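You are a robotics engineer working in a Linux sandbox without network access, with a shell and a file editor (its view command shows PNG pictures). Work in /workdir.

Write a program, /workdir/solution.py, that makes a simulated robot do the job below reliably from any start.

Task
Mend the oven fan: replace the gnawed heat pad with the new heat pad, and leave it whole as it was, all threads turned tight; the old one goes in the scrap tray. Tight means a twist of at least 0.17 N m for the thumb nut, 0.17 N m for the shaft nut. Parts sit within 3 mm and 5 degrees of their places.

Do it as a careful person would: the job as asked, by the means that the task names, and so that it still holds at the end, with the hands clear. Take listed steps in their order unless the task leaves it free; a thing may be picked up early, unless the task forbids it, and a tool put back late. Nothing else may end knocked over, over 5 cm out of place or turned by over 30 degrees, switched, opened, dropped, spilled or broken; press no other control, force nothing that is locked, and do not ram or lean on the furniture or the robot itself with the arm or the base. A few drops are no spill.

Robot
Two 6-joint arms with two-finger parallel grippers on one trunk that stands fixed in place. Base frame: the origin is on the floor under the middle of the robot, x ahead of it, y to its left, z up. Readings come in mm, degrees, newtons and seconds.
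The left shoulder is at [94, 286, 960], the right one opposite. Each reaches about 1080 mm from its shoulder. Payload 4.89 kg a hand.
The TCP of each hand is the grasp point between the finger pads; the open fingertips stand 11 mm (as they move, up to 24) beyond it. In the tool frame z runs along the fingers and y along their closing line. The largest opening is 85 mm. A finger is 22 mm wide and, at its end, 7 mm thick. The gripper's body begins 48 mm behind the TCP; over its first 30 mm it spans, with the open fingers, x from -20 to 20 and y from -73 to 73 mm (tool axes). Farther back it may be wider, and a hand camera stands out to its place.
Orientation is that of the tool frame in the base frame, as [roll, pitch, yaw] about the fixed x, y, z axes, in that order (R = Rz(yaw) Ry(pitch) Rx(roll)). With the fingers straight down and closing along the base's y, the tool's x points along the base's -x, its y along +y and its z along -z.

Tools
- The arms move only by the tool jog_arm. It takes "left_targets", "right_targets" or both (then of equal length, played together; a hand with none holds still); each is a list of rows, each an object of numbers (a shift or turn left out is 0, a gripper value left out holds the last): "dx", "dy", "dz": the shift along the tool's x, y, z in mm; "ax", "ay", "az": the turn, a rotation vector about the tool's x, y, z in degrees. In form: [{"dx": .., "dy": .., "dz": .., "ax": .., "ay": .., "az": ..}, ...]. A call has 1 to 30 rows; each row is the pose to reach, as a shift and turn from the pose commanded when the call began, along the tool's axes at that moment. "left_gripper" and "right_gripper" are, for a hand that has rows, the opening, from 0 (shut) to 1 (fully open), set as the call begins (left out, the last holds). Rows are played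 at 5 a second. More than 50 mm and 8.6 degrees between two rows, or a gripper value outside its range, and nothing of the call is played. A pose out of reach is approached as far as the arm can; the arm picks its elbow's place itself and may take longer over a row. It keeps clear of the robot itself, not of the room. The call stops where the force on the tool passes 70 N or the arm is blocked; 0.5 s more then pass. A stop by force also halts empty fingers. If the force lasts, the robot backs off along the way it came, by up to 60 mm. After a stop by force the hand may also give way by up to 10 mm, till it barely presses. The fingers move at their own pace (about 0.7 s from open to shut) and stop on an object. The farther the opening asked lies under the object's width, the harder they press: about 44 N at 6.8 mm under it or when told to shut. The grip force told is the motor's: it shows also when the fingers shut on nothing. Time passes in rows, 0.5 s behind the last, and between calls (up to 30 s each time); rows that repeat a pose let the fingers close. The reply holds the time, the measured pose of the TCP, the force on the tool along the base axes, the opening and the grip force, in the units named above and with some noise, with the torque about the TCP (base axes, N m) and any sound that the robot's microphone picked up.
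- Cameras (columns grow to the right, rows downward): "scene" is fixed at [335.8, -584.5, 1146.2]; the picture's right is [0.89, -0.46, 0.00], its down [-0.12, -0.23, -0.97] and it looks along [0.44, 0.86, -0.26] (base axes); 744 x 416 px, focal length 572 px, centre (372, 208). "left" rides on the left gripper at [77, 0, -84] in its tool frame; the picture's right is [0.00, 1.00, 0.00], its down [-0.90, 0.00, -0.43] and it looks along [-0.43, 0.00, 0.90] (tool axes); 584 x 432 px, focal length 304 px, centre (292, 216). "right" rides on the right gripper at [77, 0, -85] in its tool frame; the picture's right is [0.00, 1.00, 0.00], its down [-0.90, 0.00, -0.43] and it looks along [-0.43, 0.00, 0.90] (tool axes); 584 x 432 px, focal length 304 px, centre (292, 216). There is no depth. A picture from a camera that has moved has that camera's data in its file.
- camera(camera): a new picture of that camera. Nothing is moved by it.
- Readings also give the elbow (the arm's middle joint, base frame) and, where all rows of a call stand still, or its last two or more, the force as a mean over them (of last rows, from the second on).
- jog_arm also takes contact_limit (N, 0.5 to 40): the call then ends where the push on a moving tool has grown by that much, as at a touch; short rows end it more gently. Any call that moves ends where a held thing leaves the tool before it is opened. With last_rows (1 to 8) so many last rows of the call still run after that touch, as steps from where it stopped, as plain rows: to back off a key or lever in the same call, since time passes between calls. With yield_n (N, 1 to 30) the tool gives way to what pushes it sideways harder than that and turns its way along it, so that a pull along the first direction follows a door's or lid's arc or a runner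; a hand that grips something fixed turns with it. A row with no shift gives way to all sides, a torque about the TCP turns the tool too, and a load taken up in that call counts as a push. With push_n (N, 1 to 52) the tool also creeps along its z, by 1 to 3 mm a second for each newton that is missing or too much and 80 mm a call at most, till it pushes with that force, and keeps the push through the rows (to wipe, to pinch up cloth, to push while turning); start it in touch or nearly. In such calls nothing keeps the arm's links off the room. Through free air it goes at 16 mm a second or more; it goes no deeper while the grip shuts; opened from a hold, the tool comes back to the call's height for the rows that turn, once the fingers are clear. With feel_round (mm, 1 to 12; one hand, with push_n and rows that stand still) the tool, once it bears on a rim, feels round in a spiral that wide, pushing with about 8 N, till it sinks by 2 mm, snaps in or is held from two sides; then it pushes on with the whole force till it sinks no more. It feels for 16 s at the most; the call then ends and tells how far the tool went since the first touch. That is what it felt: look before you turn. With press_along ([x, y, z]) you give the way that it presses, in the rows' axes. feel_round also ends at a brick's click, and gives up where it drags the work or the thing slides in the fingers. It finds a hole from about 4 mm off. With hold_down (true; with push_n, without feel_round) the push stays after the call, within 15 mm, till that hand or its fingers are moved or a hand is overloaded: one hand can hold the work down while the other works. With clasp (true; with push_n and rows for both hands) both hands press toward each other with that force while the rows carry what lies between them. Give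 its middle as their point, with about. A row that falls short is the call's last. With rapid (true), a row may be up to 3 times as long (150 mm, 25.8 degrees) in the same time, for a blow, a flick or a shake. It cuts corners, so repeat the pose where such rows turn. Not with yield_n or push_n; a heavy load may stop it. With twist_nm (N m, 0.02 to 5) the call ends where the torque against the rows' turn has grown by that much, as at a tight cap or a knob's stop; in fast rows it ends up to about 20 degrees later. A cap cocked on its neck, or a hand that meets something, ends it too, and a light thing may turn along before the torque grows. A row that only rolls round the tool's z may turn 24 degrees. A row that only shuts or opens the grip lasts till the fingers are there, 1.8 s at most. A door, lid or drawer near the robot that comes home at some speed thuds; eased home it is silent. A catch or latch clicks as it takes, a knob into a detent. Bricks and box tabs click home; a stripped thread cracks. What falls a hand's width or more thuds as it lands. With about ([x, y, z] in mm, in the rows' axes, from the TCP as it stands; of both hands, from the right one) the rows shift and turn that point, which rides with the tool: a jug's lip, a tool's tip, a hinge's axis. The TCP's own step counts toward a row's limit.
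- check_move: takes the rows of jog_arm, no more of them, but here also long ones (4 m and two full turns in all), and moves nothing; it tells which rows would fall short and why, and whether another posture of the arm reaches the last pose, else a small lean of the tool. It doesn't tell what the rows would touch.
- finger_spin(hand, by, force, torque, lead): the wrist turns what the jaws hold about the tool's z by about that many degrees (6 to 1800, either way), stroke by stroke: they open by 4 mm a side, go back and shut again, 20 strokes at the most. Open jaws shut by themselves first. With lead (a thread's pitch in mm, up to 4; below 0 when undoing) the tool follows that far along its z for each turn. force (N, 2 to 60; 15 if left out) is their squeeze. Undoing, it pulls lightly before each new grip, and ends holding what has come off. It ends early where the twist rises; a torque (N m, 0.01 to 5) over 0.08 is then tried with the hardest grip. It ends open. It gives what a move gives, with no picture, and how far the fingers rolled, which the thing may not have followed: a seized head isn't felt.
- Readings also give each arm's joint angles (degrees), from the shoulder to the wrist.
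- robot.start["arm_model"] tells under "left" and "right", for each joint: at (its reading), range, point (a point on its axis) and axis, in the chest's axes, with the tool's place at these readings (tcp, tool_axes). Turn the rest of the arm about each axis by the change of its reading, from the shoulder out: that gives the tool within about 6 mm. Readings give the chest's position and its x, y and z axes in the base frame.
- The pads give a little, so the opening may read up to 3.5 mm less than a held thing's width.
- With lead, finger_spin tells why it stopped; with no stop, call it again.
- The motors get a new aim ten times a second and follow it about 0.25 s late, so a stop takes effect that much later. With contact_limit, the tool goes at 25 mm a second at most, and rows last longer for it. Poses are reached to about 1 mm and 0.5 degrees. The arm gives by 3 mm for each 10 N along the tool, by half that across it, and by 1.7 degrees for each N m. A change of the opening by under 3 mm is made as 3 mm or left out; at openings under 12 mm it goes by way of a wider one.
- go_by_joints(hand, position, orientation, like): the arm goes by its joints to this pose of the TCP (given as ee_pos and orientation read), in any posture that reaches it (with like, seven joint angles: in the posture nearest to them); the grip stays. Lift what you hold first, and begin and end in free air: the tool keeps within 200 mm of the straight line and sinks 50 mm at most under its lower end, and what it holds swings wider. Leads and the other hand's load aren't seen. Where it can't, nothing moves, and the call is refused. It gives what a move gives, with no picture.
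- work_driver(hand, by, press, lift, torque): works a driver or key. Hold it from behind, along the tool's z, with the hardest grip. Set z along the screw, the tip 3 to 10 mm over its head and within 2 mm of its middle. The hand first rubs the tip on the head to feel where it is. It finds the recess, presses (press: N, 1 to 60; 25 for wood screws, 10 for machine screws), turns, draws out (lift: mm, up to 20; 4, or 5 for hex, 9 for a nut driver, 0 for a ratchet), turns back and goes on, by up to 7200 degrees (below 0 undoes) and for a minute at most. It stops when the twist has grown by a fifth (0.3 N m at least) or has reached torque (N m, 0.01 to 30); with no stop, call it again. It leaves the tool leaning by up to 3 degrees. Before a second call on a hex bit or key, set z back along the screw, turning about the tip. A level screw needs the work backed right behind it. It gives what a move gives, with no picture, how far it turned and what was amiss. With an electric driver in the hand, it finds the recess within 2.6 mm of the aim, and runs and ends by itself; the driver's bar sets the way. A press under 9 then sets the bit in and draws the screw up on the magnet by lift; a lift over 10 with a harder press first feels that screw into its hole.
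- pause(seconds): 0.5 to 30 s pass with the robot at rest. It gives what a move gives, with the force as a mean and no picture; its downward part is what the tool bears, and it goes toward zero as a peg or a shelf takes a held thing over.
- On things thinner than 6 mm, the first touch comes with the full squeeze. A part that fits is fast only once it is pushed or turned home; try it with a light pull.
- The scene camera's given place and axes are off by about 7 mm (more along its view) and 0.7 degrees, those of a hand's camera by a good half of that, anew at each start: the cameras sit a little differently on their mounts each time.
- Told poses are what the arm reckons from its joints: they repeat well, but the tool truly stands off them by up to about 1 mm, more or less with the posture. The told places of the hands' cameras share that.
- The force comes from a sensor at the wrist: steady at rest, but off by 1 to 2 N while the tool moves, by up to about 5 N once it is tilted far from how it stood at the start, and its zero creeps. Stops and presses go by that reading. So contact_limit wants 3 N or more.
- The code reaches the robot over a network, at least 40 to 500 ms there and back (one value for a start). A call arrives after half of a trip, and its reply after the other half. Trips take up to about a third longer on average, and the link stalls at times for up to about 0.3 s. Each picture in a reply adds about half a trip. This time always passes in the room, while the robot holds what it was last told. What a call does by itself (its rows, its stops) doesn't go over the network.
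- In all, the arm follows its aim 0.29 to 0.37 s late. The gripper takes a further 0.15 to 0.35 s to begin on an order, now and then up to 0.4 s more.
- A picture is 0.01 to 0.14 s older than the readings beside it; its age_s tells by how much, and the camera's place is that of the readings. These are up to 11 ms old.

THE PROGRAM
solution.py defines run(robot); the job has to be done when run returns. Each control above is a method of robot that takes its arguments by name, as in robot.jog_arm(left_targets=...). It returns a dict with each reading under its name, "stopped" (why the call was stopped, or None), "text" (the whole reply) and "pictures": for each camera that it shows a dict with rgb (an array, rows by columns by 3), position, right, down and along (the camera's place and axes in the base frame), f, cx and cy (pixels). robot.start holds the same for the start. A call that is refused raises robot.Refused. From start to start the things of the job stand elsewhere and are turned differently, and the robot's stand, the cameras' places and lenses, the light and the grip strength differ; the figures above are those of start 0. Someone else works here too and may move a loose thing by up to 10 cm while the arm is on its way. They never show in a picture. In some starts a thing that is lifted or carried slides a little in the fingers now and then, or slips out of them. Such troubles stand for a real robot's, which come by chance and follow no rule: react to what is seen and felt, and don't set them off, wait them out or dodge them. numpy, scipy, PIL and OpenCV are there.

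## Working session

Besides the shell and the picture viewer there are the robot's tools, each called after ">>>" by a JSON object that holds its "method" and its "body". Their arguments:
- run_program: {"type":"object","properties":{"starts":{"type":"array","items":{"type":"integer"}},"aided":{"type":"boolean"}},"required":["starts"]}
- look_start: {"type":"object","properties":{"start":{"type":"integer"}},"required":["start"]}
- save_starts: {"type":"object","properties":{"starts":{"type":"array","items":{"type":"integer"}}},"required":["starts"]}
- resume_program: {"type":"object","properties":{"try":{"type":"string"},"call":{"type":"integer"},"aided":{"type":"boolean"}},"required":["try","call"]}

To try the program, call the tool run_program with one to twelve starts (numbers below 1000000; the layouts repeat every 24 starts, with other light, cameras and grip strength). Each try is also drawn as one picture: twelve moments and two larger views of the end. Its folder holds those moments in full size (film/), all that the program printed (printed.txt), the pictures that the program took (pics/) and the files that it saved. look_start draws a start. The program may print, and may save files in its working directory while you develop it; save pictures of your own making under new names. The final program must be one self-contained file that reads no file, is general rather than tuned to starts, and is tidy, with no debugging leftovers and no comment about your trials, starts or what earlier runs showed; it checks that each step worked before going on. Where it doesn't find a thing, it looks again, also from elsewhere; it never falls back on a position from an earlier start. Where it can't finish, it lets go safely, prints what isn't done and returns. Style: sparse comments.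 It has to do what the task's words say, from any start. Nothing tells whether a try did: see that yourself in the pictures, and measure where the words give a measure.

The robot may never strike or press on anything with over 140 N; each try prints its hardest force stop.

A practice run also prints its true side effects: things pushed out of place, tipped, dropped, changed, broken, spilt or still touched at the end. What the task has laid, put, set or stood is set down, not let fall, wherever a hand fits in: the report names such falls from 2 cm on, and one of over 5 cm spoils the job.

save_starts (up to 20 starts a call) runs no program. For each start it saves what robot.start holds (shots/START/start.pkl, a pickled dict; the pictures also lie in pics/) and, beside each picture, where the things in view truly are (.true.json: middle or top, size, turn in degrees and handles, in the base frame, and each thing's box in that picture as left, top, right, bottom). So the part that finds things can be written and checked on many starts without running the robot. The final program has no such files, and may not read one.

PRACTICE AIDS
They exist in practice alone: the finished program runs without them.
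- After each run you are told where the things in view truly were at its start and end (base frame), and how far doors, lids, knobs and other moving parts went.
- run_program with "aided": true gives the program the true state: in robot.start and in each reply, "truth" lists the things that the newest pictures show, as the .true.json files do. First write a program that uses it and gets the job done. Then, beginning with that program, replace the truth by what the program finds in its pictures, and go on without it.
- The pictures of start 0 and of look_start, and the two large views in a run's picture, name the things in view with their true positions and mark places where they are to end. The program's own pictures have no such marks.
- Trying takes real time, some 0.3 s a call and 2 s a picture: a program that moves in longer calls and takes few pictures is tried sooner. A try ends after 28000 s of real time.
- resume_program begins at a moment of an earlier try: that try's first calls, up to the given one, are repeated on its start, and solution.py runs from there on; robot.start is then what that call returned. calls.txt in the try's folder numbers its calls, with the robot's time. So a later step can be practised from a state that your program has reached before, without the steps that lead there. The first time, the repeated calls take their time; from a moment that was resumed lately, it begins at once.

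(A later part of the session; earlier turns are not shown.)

```bash
cd /workdir && ls && cat build.sh && wc -l src/* && cat src/a_geometry.py src/b_parts.py
```

```text
__pycache__
a.txt
b.txt
base.py
build.sh
cal0.py
col.py
dv.py
ev.py
exp1.py
exp2.py
inl0.png
inl3.png
inl6.png
inl9.png
m.png
m2.png
m2.py
meas.py
mont.py
pics
runs
sheet.py
sheet_left0.png
sheet_left1.png
sheet_right0.png
sheet_right1.png
sheet_scene0.png
sheet_scene1.png
shots
sm.py
solution.py
src
src_v1
start0
t1.py
t10.py
t11.py
t12.py
t2.py
t3.py
t4.py
t5.py
t6.py
t7.py
t8.py
t9.py
#!/bin/bash
cd /workdir; cat src/[a-e]_*.py > solution.py
if [ "$1" != final ]; then cat src/z_dev.py >> solution.py; fi
python -m py_compile solution.py && wc -l solution.py
  212 src/a_geometry.py
  173 src/b_parts.py
  297 src/c_vision.py
  150 src/d_arm.py
  162 src/d_scene.py
  572 src/e_job.py
  101 src/z_dev.py
 1667 total
"""Replace the heat pad of the oven fan. Lengths are in mm, angles in degrees."""
from dataclasses import dataclass
from functools import cache, cached_property, partial
from itertools import combinations, product

import cv2
import numpy as np
from numpy.linalg import inv as inverse, norm
from scipy.spatial.transform import Rotation

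UP = np.array([0.0, 0.0, 1.0])


class Unfinished(Exception):
    pass


class Slipped(Exception):
    pass


# Geometry

def frame(x=0.0, y=0.0, z=0.0, yaw=0.0, pitch=0.0, roll=0.0):
    pose = np.eye(4)
    pose[:3, :3] = Rotation.from_euler('xyz', [roll, pitch, yaw], degrees=True).as_matrix()
    pose[:3, 3] = x, y, z
    return pose


def twist(step):
    """The pose of a shift followed by a rotation vector."""
    pose = np.eye(4)
    pose[:3] = np.c_[Rotation.from_rotvec(step[3:], degrees=True).as_matrix(), step[:3]]
    return pose


def step_between(start, end):
    pose = inverse(start) @ end
    return np.r_[pose[:3, 3], Rotation.from_matrix(pose[:3, :3]).as_rotvec(degrees=True)]


def turn_between(a, b):
    """The shortest rotation vector that takes one direction to another."""
    axis = np.cross(a, b)
    return np.degrees(np.arctan2(norm(axis), a @ b)) * axis / max(norm(axis), 1e-12)


def pointing_down(x=0.0, y=0.0, z=0.0, yaw=0.0, lean=0.0):
    return frame(x, y, z, yaw, 180 - lean)


def apply(pose, points):
    return points @ pose[:3, :3].T + pose[:3, 3]


def shifted(pose, by):
    pose = pose.copy()
    pose[:3, 3] += by
    return pose


def raised(pose, by):
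    return shifted(pose, by * UP)


def backed(tool, by):
    return shifted(tool, -by * tool[:3, 2])


def turned(pose, turn, pivot):
    return twist(np.r_[pivot, turn]) @ shifted(pose, -pivot)


def yaw_of(pose):
    return np.degrees(np.arctan2(-pose[0, 1], pose[1, 1]))


def tilt_of(pose):
    return np.degrees(np.arccos(np.clip(pose[2, 2], -1, 1)))


def lean_of(tool):
    return 180 - tilt_of(tool)


def apart(a, b):
    return norm(a[:2, 3] - b[:2, 3])


def wrap(angle, period=360):
    return (angle + period / 2) % period - period / 2


def ridge(heights):
    """The indices at which a string stretched over the heights bends."""
    corners = [0]
    while corners[-1] < len(heights) - 1:
        rises = heights[corners[-1] + 1:] - heights[corners[-1]]
        slopes = rises / np.arange(1, len(rises) + 1)
        corners.append(corners[-1] + 1 + np.flatnonzero(slopes > slopes.max() - 0.2)[-1])
    return corners


def cheapest(options, extra_cost, limit):
    """The best of the (cost, option) pairs once an extra cost is added, or None if all pass the limit."""
    best = None
    for cost, option in sorted(options, key=lambda pair: pair[0]):
        if cost >= limit:
            break
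        cost += extra_cost(option)
        if cost < limit:
            best, limit = option, cost
    return best


def circle(radius, x=0.0):
    angles = np.linspace(0, 2 * np.pi, int(np.clip(3.5 * radius, 16, 96)), endpoint=False)
    return np.c_[x + radius * np.cos(angles), radius * np.sin(angles)]


def rectangle(length, width, x=0.0, y=0.0, yaw=0.0):
    corners = np.array([[1, 1], [-1, 1], [-1, -1], [1, -1]]) * [length / 2, width / 2] + [x, y]
    return corners @ frame(yaw=yaw)[:2, :2].T


def at_height(outline, z):
    return np.c_[outline, np.full(len(outline), float(z))]


def sides(outline, z):
    return list(zip(at_height(outline, z), at_height(np.roll(outline, -1, 0), z)))


def sample(lines):
    """Points and tangents along the lines."""
    samples = [np.zeros((0, 6))]
    for start, end in lines:
        length = norm(end - start)
        if length > 1.0:
            count = max(1, round(length / 3.5))
            points = start + np.outer((np.arange(count) + 0.5) / count, end - start)
            samples.append(np.c_[points, np.tile((end - start) / length, (count, 1))])
    return np.vstack(samples)


class Shape:
    """Convex prisms (outline, low, high), the main one first, and flat marks (outline, height) such as holes."""

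    def __init__(self, prisms, marks=()):
        self.prisms, self.marks = list(prisms), list(marks)
        self.planes, self.hulls, lines = [], [], []
        for outline, low, high in self.prisms:
            runs = np.roll(outline, -1, 0) - outline
            normals = np.c_[runs[:, 1], -runs[:, 0]] / norm(runs, axis=1)[:, None]
            walls = np.c_[at_height(normals, 0), -(normals * outline).sum(1)]
            self.planes.append(np.vstack([walls, [0, 0, 1, -high], [0, 0, -1, low]]))
            self.hulls.append(np.vstack([at_height(outline, low), at_height(outline, high)]))
            lines += sides(outline, low) + sides(outline, high)
            if len(outline) == 4:
                lines += zip(at_height(outline, low), at_height(outline, high))
        self.samples = sample(lines + [side for mark in self.marks for side in sides(*mark)])
        self.corners = np.vstack(self.hulls)
        outline, low, high = self.prisms[0]
        self.middle = (low + high) / 2 * UP
        rim = sample(sides(outline, low) + sides(outline, high))[:, :3]
        self.rim = rim[np.linspace(0, len(rim), 48, endpoint=False).astype(int)] - self.middle

    def under(self, other, x=0.0, z=0.0):
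        """This shape with another one standing on it."""
        return Shape(self.prisms + [(o + [x, 0], a + z, b + z) for o, a, b in other.prisms],
                     self.marks + [(o + [x, 0], a + z) for o, a in other.marks])

    def hides(self, points, eye):
        hidden = np.zeros(len(points), bool)
        for planes in self.planes:
            height = points @ planes[:, :3].T + planes[:, 3] + 0.25
            rate = (eye - points) @ planes[:, :3].T + 1e-9
            enter = np.where(rate < 0, -height / rate, 0).max(1)
            leave = np.where(rate > 0, -height / rate, 1).min(1)
            hidden |= enter < leave
        return hidden

    def edges(self, eye):
        """Points and tangents of the edges that show from the eye."""
        flanks = []
        for (outline, low, high), planes in zip(self.prisms, self.planes):
            if len(outline) > 4:
                facing = planes[:-2, :3] @ eye + planes[:-2, 3] > 0
                rim = outline[facing != np.roll(facing, 1)]
                flanks += zip(at_height(rim, low), at_height(rim, high))
        samples = np.vstack([self.samples, sample(flanks)])
        samples = samples[~self.hides(samples[:, :3], eye)]
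        return samples[:, :3], samples[:, 3:]

    def distance(self, points):
        return np.min([(points @ p[:, :3].T + p[:, 3]).max(1) for p in self.planes], axis=0)

    def lowest(self, pose):
        return apply(pose, self.corners)[:, 2].min()

    def standing(self, pose, floor):
        return raised(pose, floor - self.lowest(pose))

    def flipped(self, pose):
        return pose @ frame(*2 * self.middle, pitch=180)

    def settled(self, pose, floor):
        """The pose laid on the floor with the nearest of its sides."""
        axis = abs(pose[2, :3]).argmax()
        turn = turn_between(pose[:3, axis] * np.sign(pose[2, axis]), UP)
        return self.standing(turned(pose, turn, apply(pose, self.middle)), floor)


# The hand

FULL_OPENING = 85.0
MAX_LEAN = 76.0


def fingertip(width):
    """How far the fingertips stand beyond the TCP."""
    return np.sqrt(57.15 ** 2 - (width / 2 - 5.3) ** 2) - 32.6


def finger_hulls(width):
    inner, tip = width / 2, fingertip(width)
    pads = [(11, inner + y, tip + z) for y in (0, 8) for z in (0, -38)]
    backs = [(9, inner + 7, tip - 3), (9, inner + 13, tip - 6), (13, inner + 7, tip - 42), (13, inner + 20, tip - 42)]
    links = [(19, inner + 1, tip - 42), (14, inner + 20, tip - 38), (14, inner + 36, tip - 54),
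             (20, 0, -72), (20, 73, -70)]
    return [np.array([(sx * x, sy * y, z) for x, y, z in corners for sx in (-1, 1)])
            for corners in (pads, backs, links) for sy in (-1, 1)]


@cache
def hand_balls(width):
    """The fingers, the body, the camera and the wrist as balls (x, y, z, radius) in the tool's frame."""
    points = np.vstack([np.linspace(a, b, 5) for hull in finger_hulls(width) for a, b in combinations(hull, 2)])
    points = points[np.unique((points / (7, 7, 11)).round(), axis=0, return_index=True)[1]]
    points = np.vstack([points, *finger_hulls(width)])
    return np.vstack([np.c_[points, np.zeros(len(points))],
                      [(x, y, -54, 6) for x in (-14, 14) for y in np.linspace(-67, 67, 11)],
                      [(x, y, -78, 14) for x in (50, 70, 90) for y in (-16, 0, 16)],
                      np.c_[at_height(circle(34)[::8], -92), np.full(12, 14)],
                      [(0, 0, -135, 52), (0, 0, -185, 55), (0, 0, -242, 62)]])


def placed(pose, balls):
    return np.c_[apply(pose, balls[:, :3]), balls[:, 3]]


def underside(balls):
    return (balls[:, 2] - balls[:, 3]).min()


def attitude(shape, tool, width):
    """How a shape can be stood at height 0 by a tool at this pose in its frame: as upright as the hand allows."""
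    hand, turn = placed(tool, hand_balls(round(width))), turn_between(tool[:3, 2], -UP)
    for share in np.linspace(0, 1, int(norm(turn) / 4) + 2):
        pose = shape.standing(twist(np.r_[0, 0, 0, share * turn]), 0)
        if lean_of(pose @ tool) < MAX_LEAN and underside(placed(pose, hand)) > 1.2:
            return pose
    return None


@dataclass
class Grasp:
    tool: np.ndarray        # in the part's frame
    width: float
    opening: float


# The parts, each with its origin in the middle of its underside

STUD = 52.0
STUD_TOP, SHAFT_TOP = 99.0, 140.0
PITCH, THREAD = 1.0, 6.0


def bores(middle, outer, z):
    return [(circle(outer, -STUD), z), (circle(middle), z), (circle(outer, STUD), z)]


PAD = Shape([(rectangle(135.8, 53.9), 0, 12.8)], bores(6.9, 4.45, 12.8))
PLATE = Shape([(rectangle(147.6, 55.8), 0, 2.8)] + [(rectangle(55.6, 1.8, y=y), 2.8, 15.8) for y in (-27, 27)],
              bores(6.55, 4.25, 2.8) + bores(6.55, 4.25, 0))
THUMB_NUT = Shape([(circle(12.3), 4.3, 13.5), (circle(7), 0, 4.3)], [(circle(3.6), 13.6), (circle(3.6), 0)])
IMPELLER = Shape([(circle(63.6), 0, 1.2), (circle(13.3), 1.2, 18)]
                 + [(rectangle(25, 1, x=50.6, yaw=a), 1.2, 14.6) for a in range(0, 360, 45)],
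                 [(circle(3.6), 18)])
SHAFT_NUT = Shape([(circle(12.7), 0.5, 17.2)])
TRAY = Shape([(rectangle(178, 118), 0, 25)])
TRAY_WALLS = Shape([(rectangle(178, 118), 0, 3)] + [(rectangle(178, 4, y=y), 0, 25) for y in (-57, 57)]
                   + [(rectangle(4, 118, x=x), 0, 25) for x in (-87, 87)])
ROTOR = IMPELLER.under(SHAFT_NUT, z=18)
CLAMP = PLATE.under(THUMB_NUT, -STUD, 3).under(THUMB_NUT, STUD, 3)
COIL = Shape([(rectangle(34, 32, y=45), 0, 58)])
BRACKET = Shape([(rectangle(162, 44), 65, 69.5), (rectangle(58, 60), 0, 46), (rectangle(30, 30), 46, 65),
                 (circle(3.5), 69.5, SHAFT_TOP), *COIL.prisms]
                + [prism for side in (-1, 1) for prism in ((circle(3, side * STUD), 69.5, STUD_TOP),
                                                           (rectangle(6, 44, x=side * 78), 0, 65),
                                                           (rectangle(18, 22, x=side * 89), 0, 8))])

# Bounds on log(G/R), log(G/B) and log brightness, all taken relative to the bench top.
COLOURS = {
    'bench': ((-0.055, -0.07, -1.3), (0.1, 0.12, 0.3)),
    'white': ((-0.22, -0.3, 0.1), (0.05, 0.03, 2)),
    'light': ((-0.2, -0.25, -0.45), (-0.06, 0.04, 2)),
    'grey': ((-0.2, -0.25, -1.1), (-0.06, 0.0, 0.4)),
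    'black': ((-0.25, -0.2, -3), (-0.06, 0.08, -0.42)),
    'brass': ((-0.55, 0.36, -1.5), (-0.15, 1.2, 2)),
    'brown': ((-0.5, 0.03, -1.6), (-0.17, 0.38, 0.1)),
    'red': ((-1.5, -0.2, -2), (-0.55, 0.2, 0.3)),
}
METALS = ('light', 'grey', 'brass')

# How far a fit may shift a shape along, and turn it about, three level axes.
ROUND = (30, 30, 0, 0, 0, 0)
FLAT = (30, 30, 0, 0, 0, 30)
LEVEL = (30, 30, 30, 0, 0, 30)
FREE = (30, 30, 30, 30, 30, 30)


@dataclass(eq=False)
class Part:
    name: str
    shape: Shape
    colour: str
    period: float           # its symmetry about the upright; 0 if it is round
    width: float = 0.0      # where it is gripped
    grip: float = 0.0       # height of the fingertips over its underside
    offset: float = 0.0     # its seat along the bracket,
    level: float = 0.0      # and over the bench
    pose: np.ndarray = None
    fitted: bool = True

    @property
    def is_nut(self):
        return self.period == 0

    @property
    def is_slab(self):
        return self.period == 180

    @property
    def slack(self):
        return ROUND if self.is_nut else FLAT

    @property
    def guide(self):
        """Height of the pin that it goes over."""
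        return STUD_TOP if self.offset else SHAFT_TOP

    @property
    def room(self):
        """Discs (x, radius) that it needs on the bench, fingers included."""
        return {0: [(0, 40)], 45: [(0, 78)], 180: [(-48, 48), (0, 58), (48, 48)]}[self.period]

    def pinches(self):
        """Where the fingertips can close on it, as (cost, tool pose without their length, width)."""
        offsets = {PAD: (0, -22, 22, -44, 44), PLATE: (0, -20, 20)}.get(self.shape, (0,))
        leans = range(-30, 31, 15) if self.shape is IMPELLER else range(-165, 166, 15)
        for x, lean, higher, depth in product(offsets, leans, (0, 4), (5, 1.5)):
            cost = 8 * any((x, lean, higher, depth - 5)) + abs(x) / 10 + higher / 3 + (5 - depth) / 2
            yield cost, pointing_down(x, 0, self.grip + 5 + higher, lean=lean) @ frame(z=depth), self.width
        if self.is_slab:
            thickness = self.shape.corners[:, 2].max()
            for x, lean, roll in product(offsets, (0, -20, 20, -40, 40), (-90, 90)):
                edge = frame(x, 0, thickness / 2, roll=roll) @ frame(z=6 - self.width / 2, pitch=lean)
                yield 8 + abs(x) / 10 + abs(lean) / 10, edge @ frame(z=8), thickness

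    @cached_property
    def grasps(self):
        """(Cost, grasp) pairs. Those from which it can't be stood upright cost more."""
        grasps = []
        for cost, pinch, width in self.pinches():
            tool = backed(pinch, fingertip(width))
            stood = attitude(self.shape, tool, width)
            if stood is not None and apply(inverse(tool), self.shape.corners)[:, 2].min() > -32:
                cost += tilt_of(stood) / 3 + lean_of(stood @ tool) / 10
                for yaw in range(0, 360, 180 if self.is_slab else 15):
                    grasps += [(cost + extra, Grasp(frame(yaw=yaw) @ tool, width, width + play))
                               for extra, play in ((0, 20 if self.is_slab else 15), (4, 9))]
        return grasps
```

```bash
cd /workdir && cat src/c_vision.py src/d_arm.py
```

```text
# Vision

CELL = 2.5
PLAN_CORNER, PLAN_SIZE = np.array([350.0, -800.0]), (380, 640)


def to_cells(points):
    return (np.asarray(points)[..., :2] - PLAN_CORNER) / CELL


def read(image, pixels):
    return cv2.remap(image, pixels.astype(np.float32), None, cv2.INTER_LINEAR)


def on_plan(plan, points):
    return read(plan, to_cells(points)[None])[0]


def depth_in(plan):
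    return cv2.distanceTransform(plan.astype(np.uint8), cv2.DIST_L2, 5) * CELL


def tidied(plan, speck, hole):
    plan = cv2.morphologyEx(plan.astype(np.uint8), cv2.MORPH_OPEN, np.ones((speck, speck)))
    return cv2.morphologyEx(plan, cv2.MORPH_CLOSE, np.ones((hole, hole))) > 0


def fill(image, points, value, border):
    outline = cv2.convexHull(points.round().astype(np.int32))
    cv2.fillConvexPoly(image, outline, value)
    cv2.polylines(image, [outline], True, value, max(1, round(2 * border)))


def polygon(outline, margin=0.0):
    """A square kernel that holds the outline, grown by a margin."""
    half = int((np.hypot(*outline.T).max() + 14) / CELL)
    kernel = np.zeros((2 * half + 1, 2 * half + 1), np.uint8)
    cv2.fillConvexPoly(kernel, np.round(outline / CELL + half).astype(np.int32), 1)
    return (cv2.distanceTransform(1 - kernel, cv2.DIST_L2, 3) * CELL <= margin).astype(np.float32)


def mean_over(plan, kernel):
    return cv2.filter2D(plan, -1, kernel / kernel.sum(), borderType=cv2.BORDER_CONSTANT)


def peaks(score, least, count=4):
    """The best places on a plan, as (cell, position)."""
    rows, columns = np.nonzero((score >= cv2.dilate(score, np.ones((13, 13)))) & (score > least))
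    best = np.argsort(-score[rows, columns])[:count]
    return [((r, c), PLAN_CORNER + CELL * np.array([c, r])) for r, c in zip(rows[best], columns[best])]


class View:
    """A picture from a hand camera. The mount corrects the camera's told pose."""

    def __init__(self, picture, tool, width, mount):
        self.told = np.eye(4)
        self.told[:3] = np.array([picture[key] for key in ('right', 'down', 'along', 'position')]).T
        self.focal = picture['f']
        self.centre = np.array([picture['cx'], picture['cy']]) - 0.5
        self.tool, self.width = tool, width
        self.image = cv2.GaussianBlur(picture['rgb'].astype(np.float32), (0, 0), 0.7)
        self.screens, self.masks = [], {}
        self.set_mount(mount)

    def set_mount(self, mount):
        self.camera = self.told @ mount
        self.clear = self.beside(finger_hulls(self.width), self.tool)

    def beside(self, hulls, pose):
        mask = np.ones(self.image.shape[:2], np.float32)
        for hull in hulls:
            fill(mask, self.project(apply(pose, hull)), 0, 2)
        return mask

    def cover(self, shape, pose):
        self.clear *= self.beside(shape.hulls, pose)

    def project(self, points):
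        local = apply(inverse(self.camera), points)
        return local[..., :2] / np.maximum(local[..., 2:], 5.0) * self.focal + self.centre

    def shows(self, points):
        """Which points lie in the picture, behind neither the fingers nor a screen."""
        shown = read(self.clear, self.project(points)[None])[0] > 0.99
        for shape, pose in self.screens:
            local = inverse(pose)
            shown &= ~shape.hides(apply(local, points), apply(local, self.camera[:3, 3]))
        return shown

    @cached_property
    def tones(self):
        logs = np.log(cv2.GaussianBlur(self.image, (0, 0), 1.0) + 4)
        tones = np.dstack([logs[..., 1] - logs[..., 0], logs[..., 1] - logs[..., 2], logs.mean(2)])
        lit = tones[self.image[..., 1] > min(45, np.median(self.image[..., 1]))]
        greenest = lit[lit[:, 0] > np.percentile(lit[:, 0], 92) - 0.04]
        return tones - np.median(greenest, 0)

    def coloured(self, colour, any_light=False):
        if (colour, any_light) not in self.masks:
            low, high = np.array(COLOURS[colour]) + any_light * np.array([(0, 0, -0.45), (0, 0.04, 0)])
            mask = ((self.tones > low) & (self.tones < high)).all(2).astype(np.float32)
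            if any_light and colour in METALS:
                glare = (self.tones[..., 2] > 0.2) & (self.tones[..., 0] < -0.03) | (self.image[..., 1] > 240)
                mask = np.maximum(mask, glare * cv2.dilate(mask, np.ones((15, 15))))
            self.masks[colour, any_light] = mask
        return self.masks[colour, any_light]

    def cells_to_pixels(self, z):
        lens = np.array([[self.focal, 0, self.centre[0]], [0, self.focal, self.centre[1]], [0, 0, 1]])
        cells = np.array([[CELL, 0, PLAN_CORNER[0]], [0, CELL, PLAN_CORNER[1]], [0, 0, z], [0, 0, 1]])
        return lens @ inverse(self.camera)[:3] @ cells

    def plan(self, image, z):
        """An image laid out on the level plane at height z; zero where that isn't seen."""
        return cv2.warpPerspective(image * self.clear, self.cells_to_pixels(z), PLAN_SIZE,
                                   flags=cv2.INTER_LINEAR | cv2.WARP_INVERSE_MAP)

    def spot(self, part, floor):
        """Likely poses of a part that stands alone at the height of the floor."""
        outline, low, high = part.shape.prisms[0]
        own = self.coloured(part.colour)
        ground = np.maximum(self.coloured('bench'), self.coloured('red'))
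        inside, around = (self.plan(image, floor + (low + 2 * high) / 3) for image in (2 * own - 1, ground - 2 * own))
        yaws = np.arange(0, 180, 6) if part.is_slab else [0]
        scores = []
        for yaw in yaws:
            lying = outline @ frame(yaw=yaw)[:2, :2].T
            scores.append(2 * mean_over(inside, polygon(lying))
                          + mean_over(around, polygon(lying, 13) - polygon(lying, 5)))
        scores = np.array(scores)
        return [frame(*at, floor, yaws[scores[:, row, column].argmax()])
                for (row, column), at in peaks(scores.max(0), 1.1)]

    def evidence(self, part, inland, floor):
        """How much each pixel speaks for the part. Its colour counts less on known things and off the bench."""
        unscreened = np.prod([self.beside(shape.hulls, pose) for shape, pose in self.screens], axis=0)
        on_bench = cv2.warpPerspective(np.float32(inland > -20), self.cells_to_pixels(floor), self.clear.shape[::-1])
        bench = self.coloured('bench')
        own = cv2.morphologyEx(self.coloured(part.colour, True) * (1 - bench), cv2.MORPH_CLOSE, np.ones((5, 5)))
        score = own * (0.5 + unscreened * (0.85 * on_bench - 0.35)) - (1 - own) * (0.5 * unscreened + bench)
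        return cv2.GaussianBlur(score * self.clear, (0, 0), 1.2)

    def match_colour(self, part, pose):
        """Per visible point in the part: whether the picture has the part's colour there."""
        points = apply(pose, np.vstack([part.shape.rim * scale for scale in (0.85, 0.65, 0.45)]) + part.shape.middle)
        return read(self.coloured(part.colour, True), self.project(points)[None])[0][self.shows(points)]

    def match_edges(self, shape, pose, blur):
        """Per visible edge point: its offset to a picture edge, a weight, and the offset's derivatives."""
        points, tangents = shape.edges(apply(inverse(pose), self.camera[:3, 3]))
        pixels = self.project(apply(pose, points))
        along = self.project(apply(pose, points + tangents)) - pixels
        points = apply(pose, points)
        keep = self.shows(points) & (norm(along, axis=1) > 0.1) & (abs(pixels - self.centre) < self.centre - 4).all(1)
        if not keep.any():
            return np.zeros(0), np.zeros(0), np.zeros((0, 12))
        points, pixels, along = points[keep], pixels[keep], along[keep]
        along /= norm(along, axis=1)[:, None]
        across = np.c_[-along[:, 1], along[:, 0]]
        reach = np.ceil(2.5 * blur + 2)
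        steps = np.arange(-reach, reach + 0.1, 0.5)
        lines = pixels[:, None] + steps[None, :, None] * across[:, None]
        profile = sum(read(self.image, lines + k * along[:, None]) for k in (-1, 0, 1)) / 3
        slope = np.sqrt(((profile[:, 2:] - profile[:, :-2]) ** 2).mean(2))
        slope *= read(self.clear, lines[:, 1:-1]) > 0.99
        before, here, after = slope[:, :-2], slope[:, 1:-1], slope[:, 2:]
        offsets = steps[2:-2] + 0.25 * (before - after) / np.minimum(before - 2 * here + after, -1e-6)
        strength = np.where((here >= before) & (here > after), here ** 2 / (here ** 2 + 5.0 ** 2), 0)
        weights = strength * np.exp(-0.5 * (offsets / blur) ** 2)
        best = np.arange(len(points)), weights.argmax(1)
        local = apply(inverse(self.camera), points)
        push = np.c_[across, -(across * local[:, :2]).sum(1) / local[:, 2]] * self.focal / local[:, 2:]
        level = frame(*pose[:3, 3], yaw_of(pose))
        own = push @ self.camera[:3, :3].T @ level[:3, :3]
        rates = np.c_[own, np.radians(np.cross(apply(inverse(level), points), own)),
                      -push, -np.radians(np.cross(local, push))]
        return np.clip(offsets[best], -reach, reach), weights[best], rates


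def fit(views, shape, pose, slack=FLAT, reach=6.0, calibrate=False):
    """Move the shape onto the pictures' edges, as far as the slack allows.

    Returns its pose, the share of its edges that were found, and the cameras' mount.
    """
    slack = np.r_[slack, np.array([3, 3, 3, 0.4, 0.4, 0.4]) * calibrate]
    free = slack > 0
    mount = inverse(views[0].told) @ views[0].camera
    moved = np.r_[np.zeros(6), step_between(np.eye(4), mount)]
    for blur in np.r_[np.geomspace(reach, 0.8, 9), 0.8, 0.8]:
        matches = [view.match_edges(shape, pose, blur) for view in views]
        offsets, weights, rates = (np.concatenate(column) for column in zip(*matches))
        rates, stiffness = rates[:, free], (blur / slack[free]) ** 2
        step = np.zeros(12)
        step[free] = np.linalg.solve(rates.T * weights @ rates + np.diag(stiffness),
                                     rates.T @ (weights * offsets) - stiffness * moved[free])
        moved += step
        level = frame(*pose[:3, 3], yaw_of(pose))
        pose = level @ twist(step[:6]) @ inverse(level) @ pose
        if calibrate:
            mount = mount @ twist(step[6:])
            for view in views:
                view.set_mount(mount)
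    return pose, weights.sum() / max(len(weights), 40), mount


def colour_share(views, part, pose):
    matches = np.concatenate([view.match_colour(part, pose) for view in views])
    return matches.sum() / max(len(matches), 20)


def best_of(views, shape, poses, blur=2.0):
    def support(pose):
        weights = np.concatenate([view.match_edges(shape, pose, blur)[1] for view in views])
        return weights.sum() / max(len(weights), 40)
    return max(poses, key=support)


def best_turn(views, shape, pose, period):
    return best_of(views, shape, [pose @ frame(yaw=yaw) for yaw in np.arange(-period / 2, period / 2, 3)])


def spot_rotor(view):
    """The pose of the impeller under its black nut, at whatever height, and how well it fits."""
    light, black = view.coloured('light'), view.coloured('black')
    disc, nut = polygon(circle(60)), polygon(circle(9))
    guesses = []
    for z in range(700, 1001, 20):
        nuts = view.plan(black, z + 30)
        score = mean_over(view.plan(light, z), disc) * mean_over(nuts, nut) * (1 - mean_over(nuts, disc))
        score *= 0.25 + mean_over(view.plan(1 - light, z), polygon(circle(66), 12) - polygon(circle(66)))
        guesses += [(score[cell], frame(*at, z)) for cell, at in peaks(score, 0.08, 2)]
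    found = []
    for _, pose in sorted(guesses, key=lambda guess: -guess[0])[:10]:
        pose = fit([view], ROTOR, pose, (30, 30, 30, 0, 0, 0), 8)[0]
        found.append(fit([view], ROTOR, best_turn([view], ROTOR, pose, 45), LEVEL, 4)[:2])
    return max(found, key=lambda result: result[1], default=(None, 0))



def hunt(views, part, centre, inland, floor):
    """Poses near the centre, in any attitude, that cover much of the part's colour in all views."""
    images, random = [view.evidence(part, inland, floor) for view in views], np.random.default_rng(0)
    body = np.vstack([0.93 * part.shape.rim, 0.55 * part.shape.rim[::2]])
    faces = 1 / np.ptp(body, axis=0)

    def rating(middles, turns):
        points = middles[:, None] + body @ turns.transpose(0, 2, 1)
        score = -np.maximum(0, floor - points[..., 2].min(1)) / 10
        score -= np.maximum(0, 20 - read(inland, to_cells(points)).mean(1)) / 40
        for view, image in zip(views, images):
            rays = middles - view.camera[:3, 3]
            area = abs(rays[:, None] @ turns)[:, 0] @ faces / norm(rays, axis=1) / norm(faces)
            score += area * read(image, view.project(points)).mean(1) / len(views)
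        return score

    places = np.mgrid[-200:201:5, -200:201:5].reshape(2, -1).T + centre[:2, 3]
    grid = at_height(places, floor)[:, None] + np.outer(np.arange(5, 150, 5), UP)
    votes = np.mean([read(image, view.project(grid)) for view, image in zip(views, images)], axis=0)
    odds = np.maximum(votes * (read(inland, to_cells(grid)) > 5), 0.01).ravel().astype(float) ** 5
    middles = random.choice(grid.reshape(-1, 3), 800, p=odds / odds.sum())
    turns = Rotation.from_quat(random.normal(size=(800, 4))).as_matrix()
    scores = rating(middles, turns)
    for spread in np.geomspace(25, 1.5, 140):
        steps = random.normal(0, spread, (len(scores), 6)) * (random.random((len(scores), 6)) < 0.5)
        moves = middles + 0.5 * steps[:, :3], Rotation.from_rotvec(steps[:, 3:], degrees=True).as_matrix() @ turns
        tried = rating(*moves)
        better = tried > scores
        middles[better], turns[better], scores[better] = moves[0][better], moves[1][better], tried[better]
        keep = np.argsort(-scores)[:int(0.99 * len(scores))]
        middles, turns, scores = middles[keep], turns[keep], scores[keep]
    poses = [np.vstack([np.c_[turn, middle - turn @ part.shape.middle], [0, 0, 0, 1]])
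             for middle, turn in zip(middles, turns)]
    return distinct(poses, part.shape, 7, 2 if part.is_nut else 6)


def distinct(poses, shape, margin, most=99):
    """The first poses whose outlines lie that far apart."""
    kept = []
    for pose in poses:
        outline = apply(pose, shape.rim + shape.middle)
        if all(norm(outline[:, None] - other, axis=2).min(1).mean() > margin for _, other in kept):
            kept.append((pose, outline))
    return [pose for pose, _ in kept[:most]]


def hollowness(views, pose):
    """How much darker than its surround the middle of a nut's underside looks."""
    contrasts = [0.0]
    for view in views:
        eye = apply(inverse(pose), view.camera[:3, 3])
        rings = [apply(pose, at_height(circle(radius), 0.5)) for radius in (1.5, 7.5)]
        if eye[2] < -0.25 * norm(eye) and view.shows(np.vstack(rings)).all():
            middle, surround = (np.median(read(view.image, view.project(ring)[None])) for ring in rings)
            contrasts.append(1 - (middle + 1) / (surround + 1))
    return max(contrasts)


# The arm

ROW_KEYS = ('dx', 'dy', 'dz', 'ax', 'ay', 'az')
MAX_SWING = 166.0
MAX_STRETCH = 809.0
SHOULDER, WRIST_LINK, HAND = 134.0, 100.0, 242.0


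class Arm:
    def __init__(self, robot, hand):
        self.robot, self.hand = robot, hand
        self.side = 1 if hand == 'left' else -1
        start = robot.start
        self.base = start['chest position'] + np.array(start['arm_model'][hand]['point'][0]) @ start['chest axes']
        self.mount = np.eye(4)
        self.read(start)
        self.home = self.aim = self.tool

    def read(self, reply):
        roll, pitch, yaw = reply[f'{self.hand}_orientation']
        self.tool = frame(*reply[f'{self.hand}_ee_pos'], yaw, pitch, roll)
        self.force = np.array(reply[f'{self.hand}_ft_force'])
        self.moment = reply[f'{self.hand}_moment'][2]
        self.width = reply[f'{self.hand}_width']
        self.stopped = reply['stopped'] or ('out of reach' if 'out of reach' in reply['text'] else '')

    def look(self):
        picture = self.robot.camera(camera=self.hand)['pictures'][self.hand]
        return View(picture, self.tool, self.width, self.mount)

    def bearing(self, pose):
        """The heading of upper arm and forearm when the wrist is over this place."""
        x, y, _ = pose[:3, 3] - self.base
        return np.degrees(np.arctan2(y, x) + self.side * np.arcsin(SHOULDER / max(np.hypot(x, y), SHOULDER)))

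    def wrist(self, tool):
        """The forearm's end, and the two directions by which the wrist leads from there to the hand."""
        middle = backed(tool, HAND)
        heading = np.radians(self.bearing(middle))
        across = np.array([-np.sin(heading), np.cos(heading), 0])
        link = np.cross(tool[:3, 2], across)
        link /= norm(link)
        return middle[:3, 3] - WRIST_LINK * link + self.side * SHOULDER * across, -self.side * across, link

    def swing(self, tool):
        """The angle of the last joint."""
        x, y, _ = -self.wrist(tool)[2] @ tool[:3, :3]
        return np.degrees(np.arctan2(y, x))

    def stretch(self, tool):
        """The span of upper arm and forearm that the pose needs."""
        return norm(self.wrist(tool)[0] - self.base)

    def balls(self, tool, width):
        end, across, _ = self.wrist(tool)
        elbow = (end + self.base) / 2 + UP * np.sqrt(max(408 ** 2 - norm(end - self.base) ** 2 / 4, 0))
        points = np.vstack([end + np.outer((65, SHOULDER), across), np.linspace(end, elbow, 7)[:5]])
        return np.vstack([placed(tool, hand_balls(round(width))), np.c_[points, np.full(len(points), 60)]])

    def within_reach(self, tool, headroom=0.0):
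        """The pose, leaned outward if the arm is too short for it."""
        axis = -frame(yaw=self.bearing(tool))[:3, 1]
        for lean in range(41):
            leaned = turned(tool, lean * axis, tool[:3, 3])
            if self.stretch(raised(leaned, headroom)) < MAX_STRETCH:
                break
        return leaned

    def jog(self, steps, width=None, **options):
        options[f'{self.hand}_targets'] = [dict(zip(ROW_KEYS, map(float, step))) for step in steps]
        if width is not None:
            options[f'{self.hand}_gripper'] = float(np.clip(width / FULL_OPENING, 0, 1))
        self.read(self.robot.jog_arm(**options))
        # Rows count from the commanded pose, which is followed here and nudged toward the readings.
        self.aim = self.aim @ twist(steps[-1])
        error = step_between(self.aim, self.tool)
        if 'push_n' not in options and norm(error) > 12:
            self.stopped = self.stopped or 'off its course'
        if self.stopped or 'push_n' in options:
            self.aim = self.tool
        elif norm(self.force) < 3.5:
            self.aim = self.aim @ twist(0.3 * error)

    def grip(self, width):
        self.jog([np.zeros(6)], width)

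    def path(self, start, goal, step):
        """Poses along a straight line, with the last joint turning the way that its range allows."""
        shift, lean = goal[:3, 3] - start[:3, 3], turn_between(start[:3, 2], goal[:3, 2])
        first, turn = self.swing(start), self.swing(goal) - self.swing(start)

        def pose_at(share):
            pose = shifted(turned(start, share * lean, start[:3, 3]), share * shift)
            return pose @ frame(yaw=self.swing(pose) - first - share * turn)

        count = int(max(norm(shift) / step, np.hypot(turn, norm(lean)) / 12)) + 1
        while True:
            poses = [pose_at(share) for share in np.linspace(0, 1, count + 1)]
            widest = max(norm(step_between(a, b)[3:]) for a, b in zip(poses, poses[1:]))
            if widest < 7.8:
                return poses[1:]
            count = int(count * widest / 7.8) + 1

    def follow(self, poses, width=None, **options):
        """Returns whether the last pose was reached without a stop."""
        while poses:
            steps = [step_between(self.aim, pose) for pose in poses[:30]]
            if norm(steps[0][3:]) > 8.4:
                poses = self.path(self.aim, poses[0], 30) + poses[1:]
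                continue
            count = next((i for i, step in enumerate(steps) if norm(step[3:]) > 165), len(steps))
            self.jog(steps[:count], width, **options)
            if self.stopped:
                return False
            poses = poses[count:]
        return True

    def move(self, goal, width=None, step=30.0, **options):
        return self.follow(self.path(self.aim, goal, step), width, **options)

    def rise(self, by, step=20.0, **options):
        return self.move(self.within_reach(raised(self.aim, by)), step=step, **options)

    def back_off(self, by, step=20.0, **options):
        return self.move(self.within_reach(backed(self.aim, by)), step=step, **options)

    def feel_to(self, goal, force, slow, back=UP):
        """Go to the goal from behind, slowly at the end, till something is touched. Returns the way left."""
        before = shifted(goal, back * np.clip((self.aim - goal)[:3, 3] @ back, 0, slow))
        self.follow(self.path(self.aim, before, 5) + self.path(before, goal, 1.8), contact_limit=force)
        return (self.tool - goal)[:3, 3] @ back

    def roll(self, angle, rise, pace=23, **options):
        """Turn about the tool's axis, anticlockwise from above, while rising."""
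        count = int(abs(angle) / pace) + 1
        self.jog(np.linspace(0, (0, 0, -rise, 0, 0, -angle), count + 1)[1:], **options)

    def hop_to(self, goal, lift=13.0):
        """Lift, turn about the tool's axis and come down at the goal."""
        angle = self.swing(goal) - self.swing(self.aim)
        end = np.r_[step_between(self.aim, goal)[:3], 0, 0, -angle]
        up = np.array([0, 0, -lift, 0, 0, 0])
        turn = np.linspace(up, end + up, int(abs(angle) / 23) + 2)
        self.jog([up, *turn, end + up, end + up / 2, end])
        if self.stopped:
            raise Unfinished(f'the hand was stopped while changing its grip ({self.stopped})')
        if abs(step_between(self.aim, goal)).max() > 0.5:
            self.move(goal)
```

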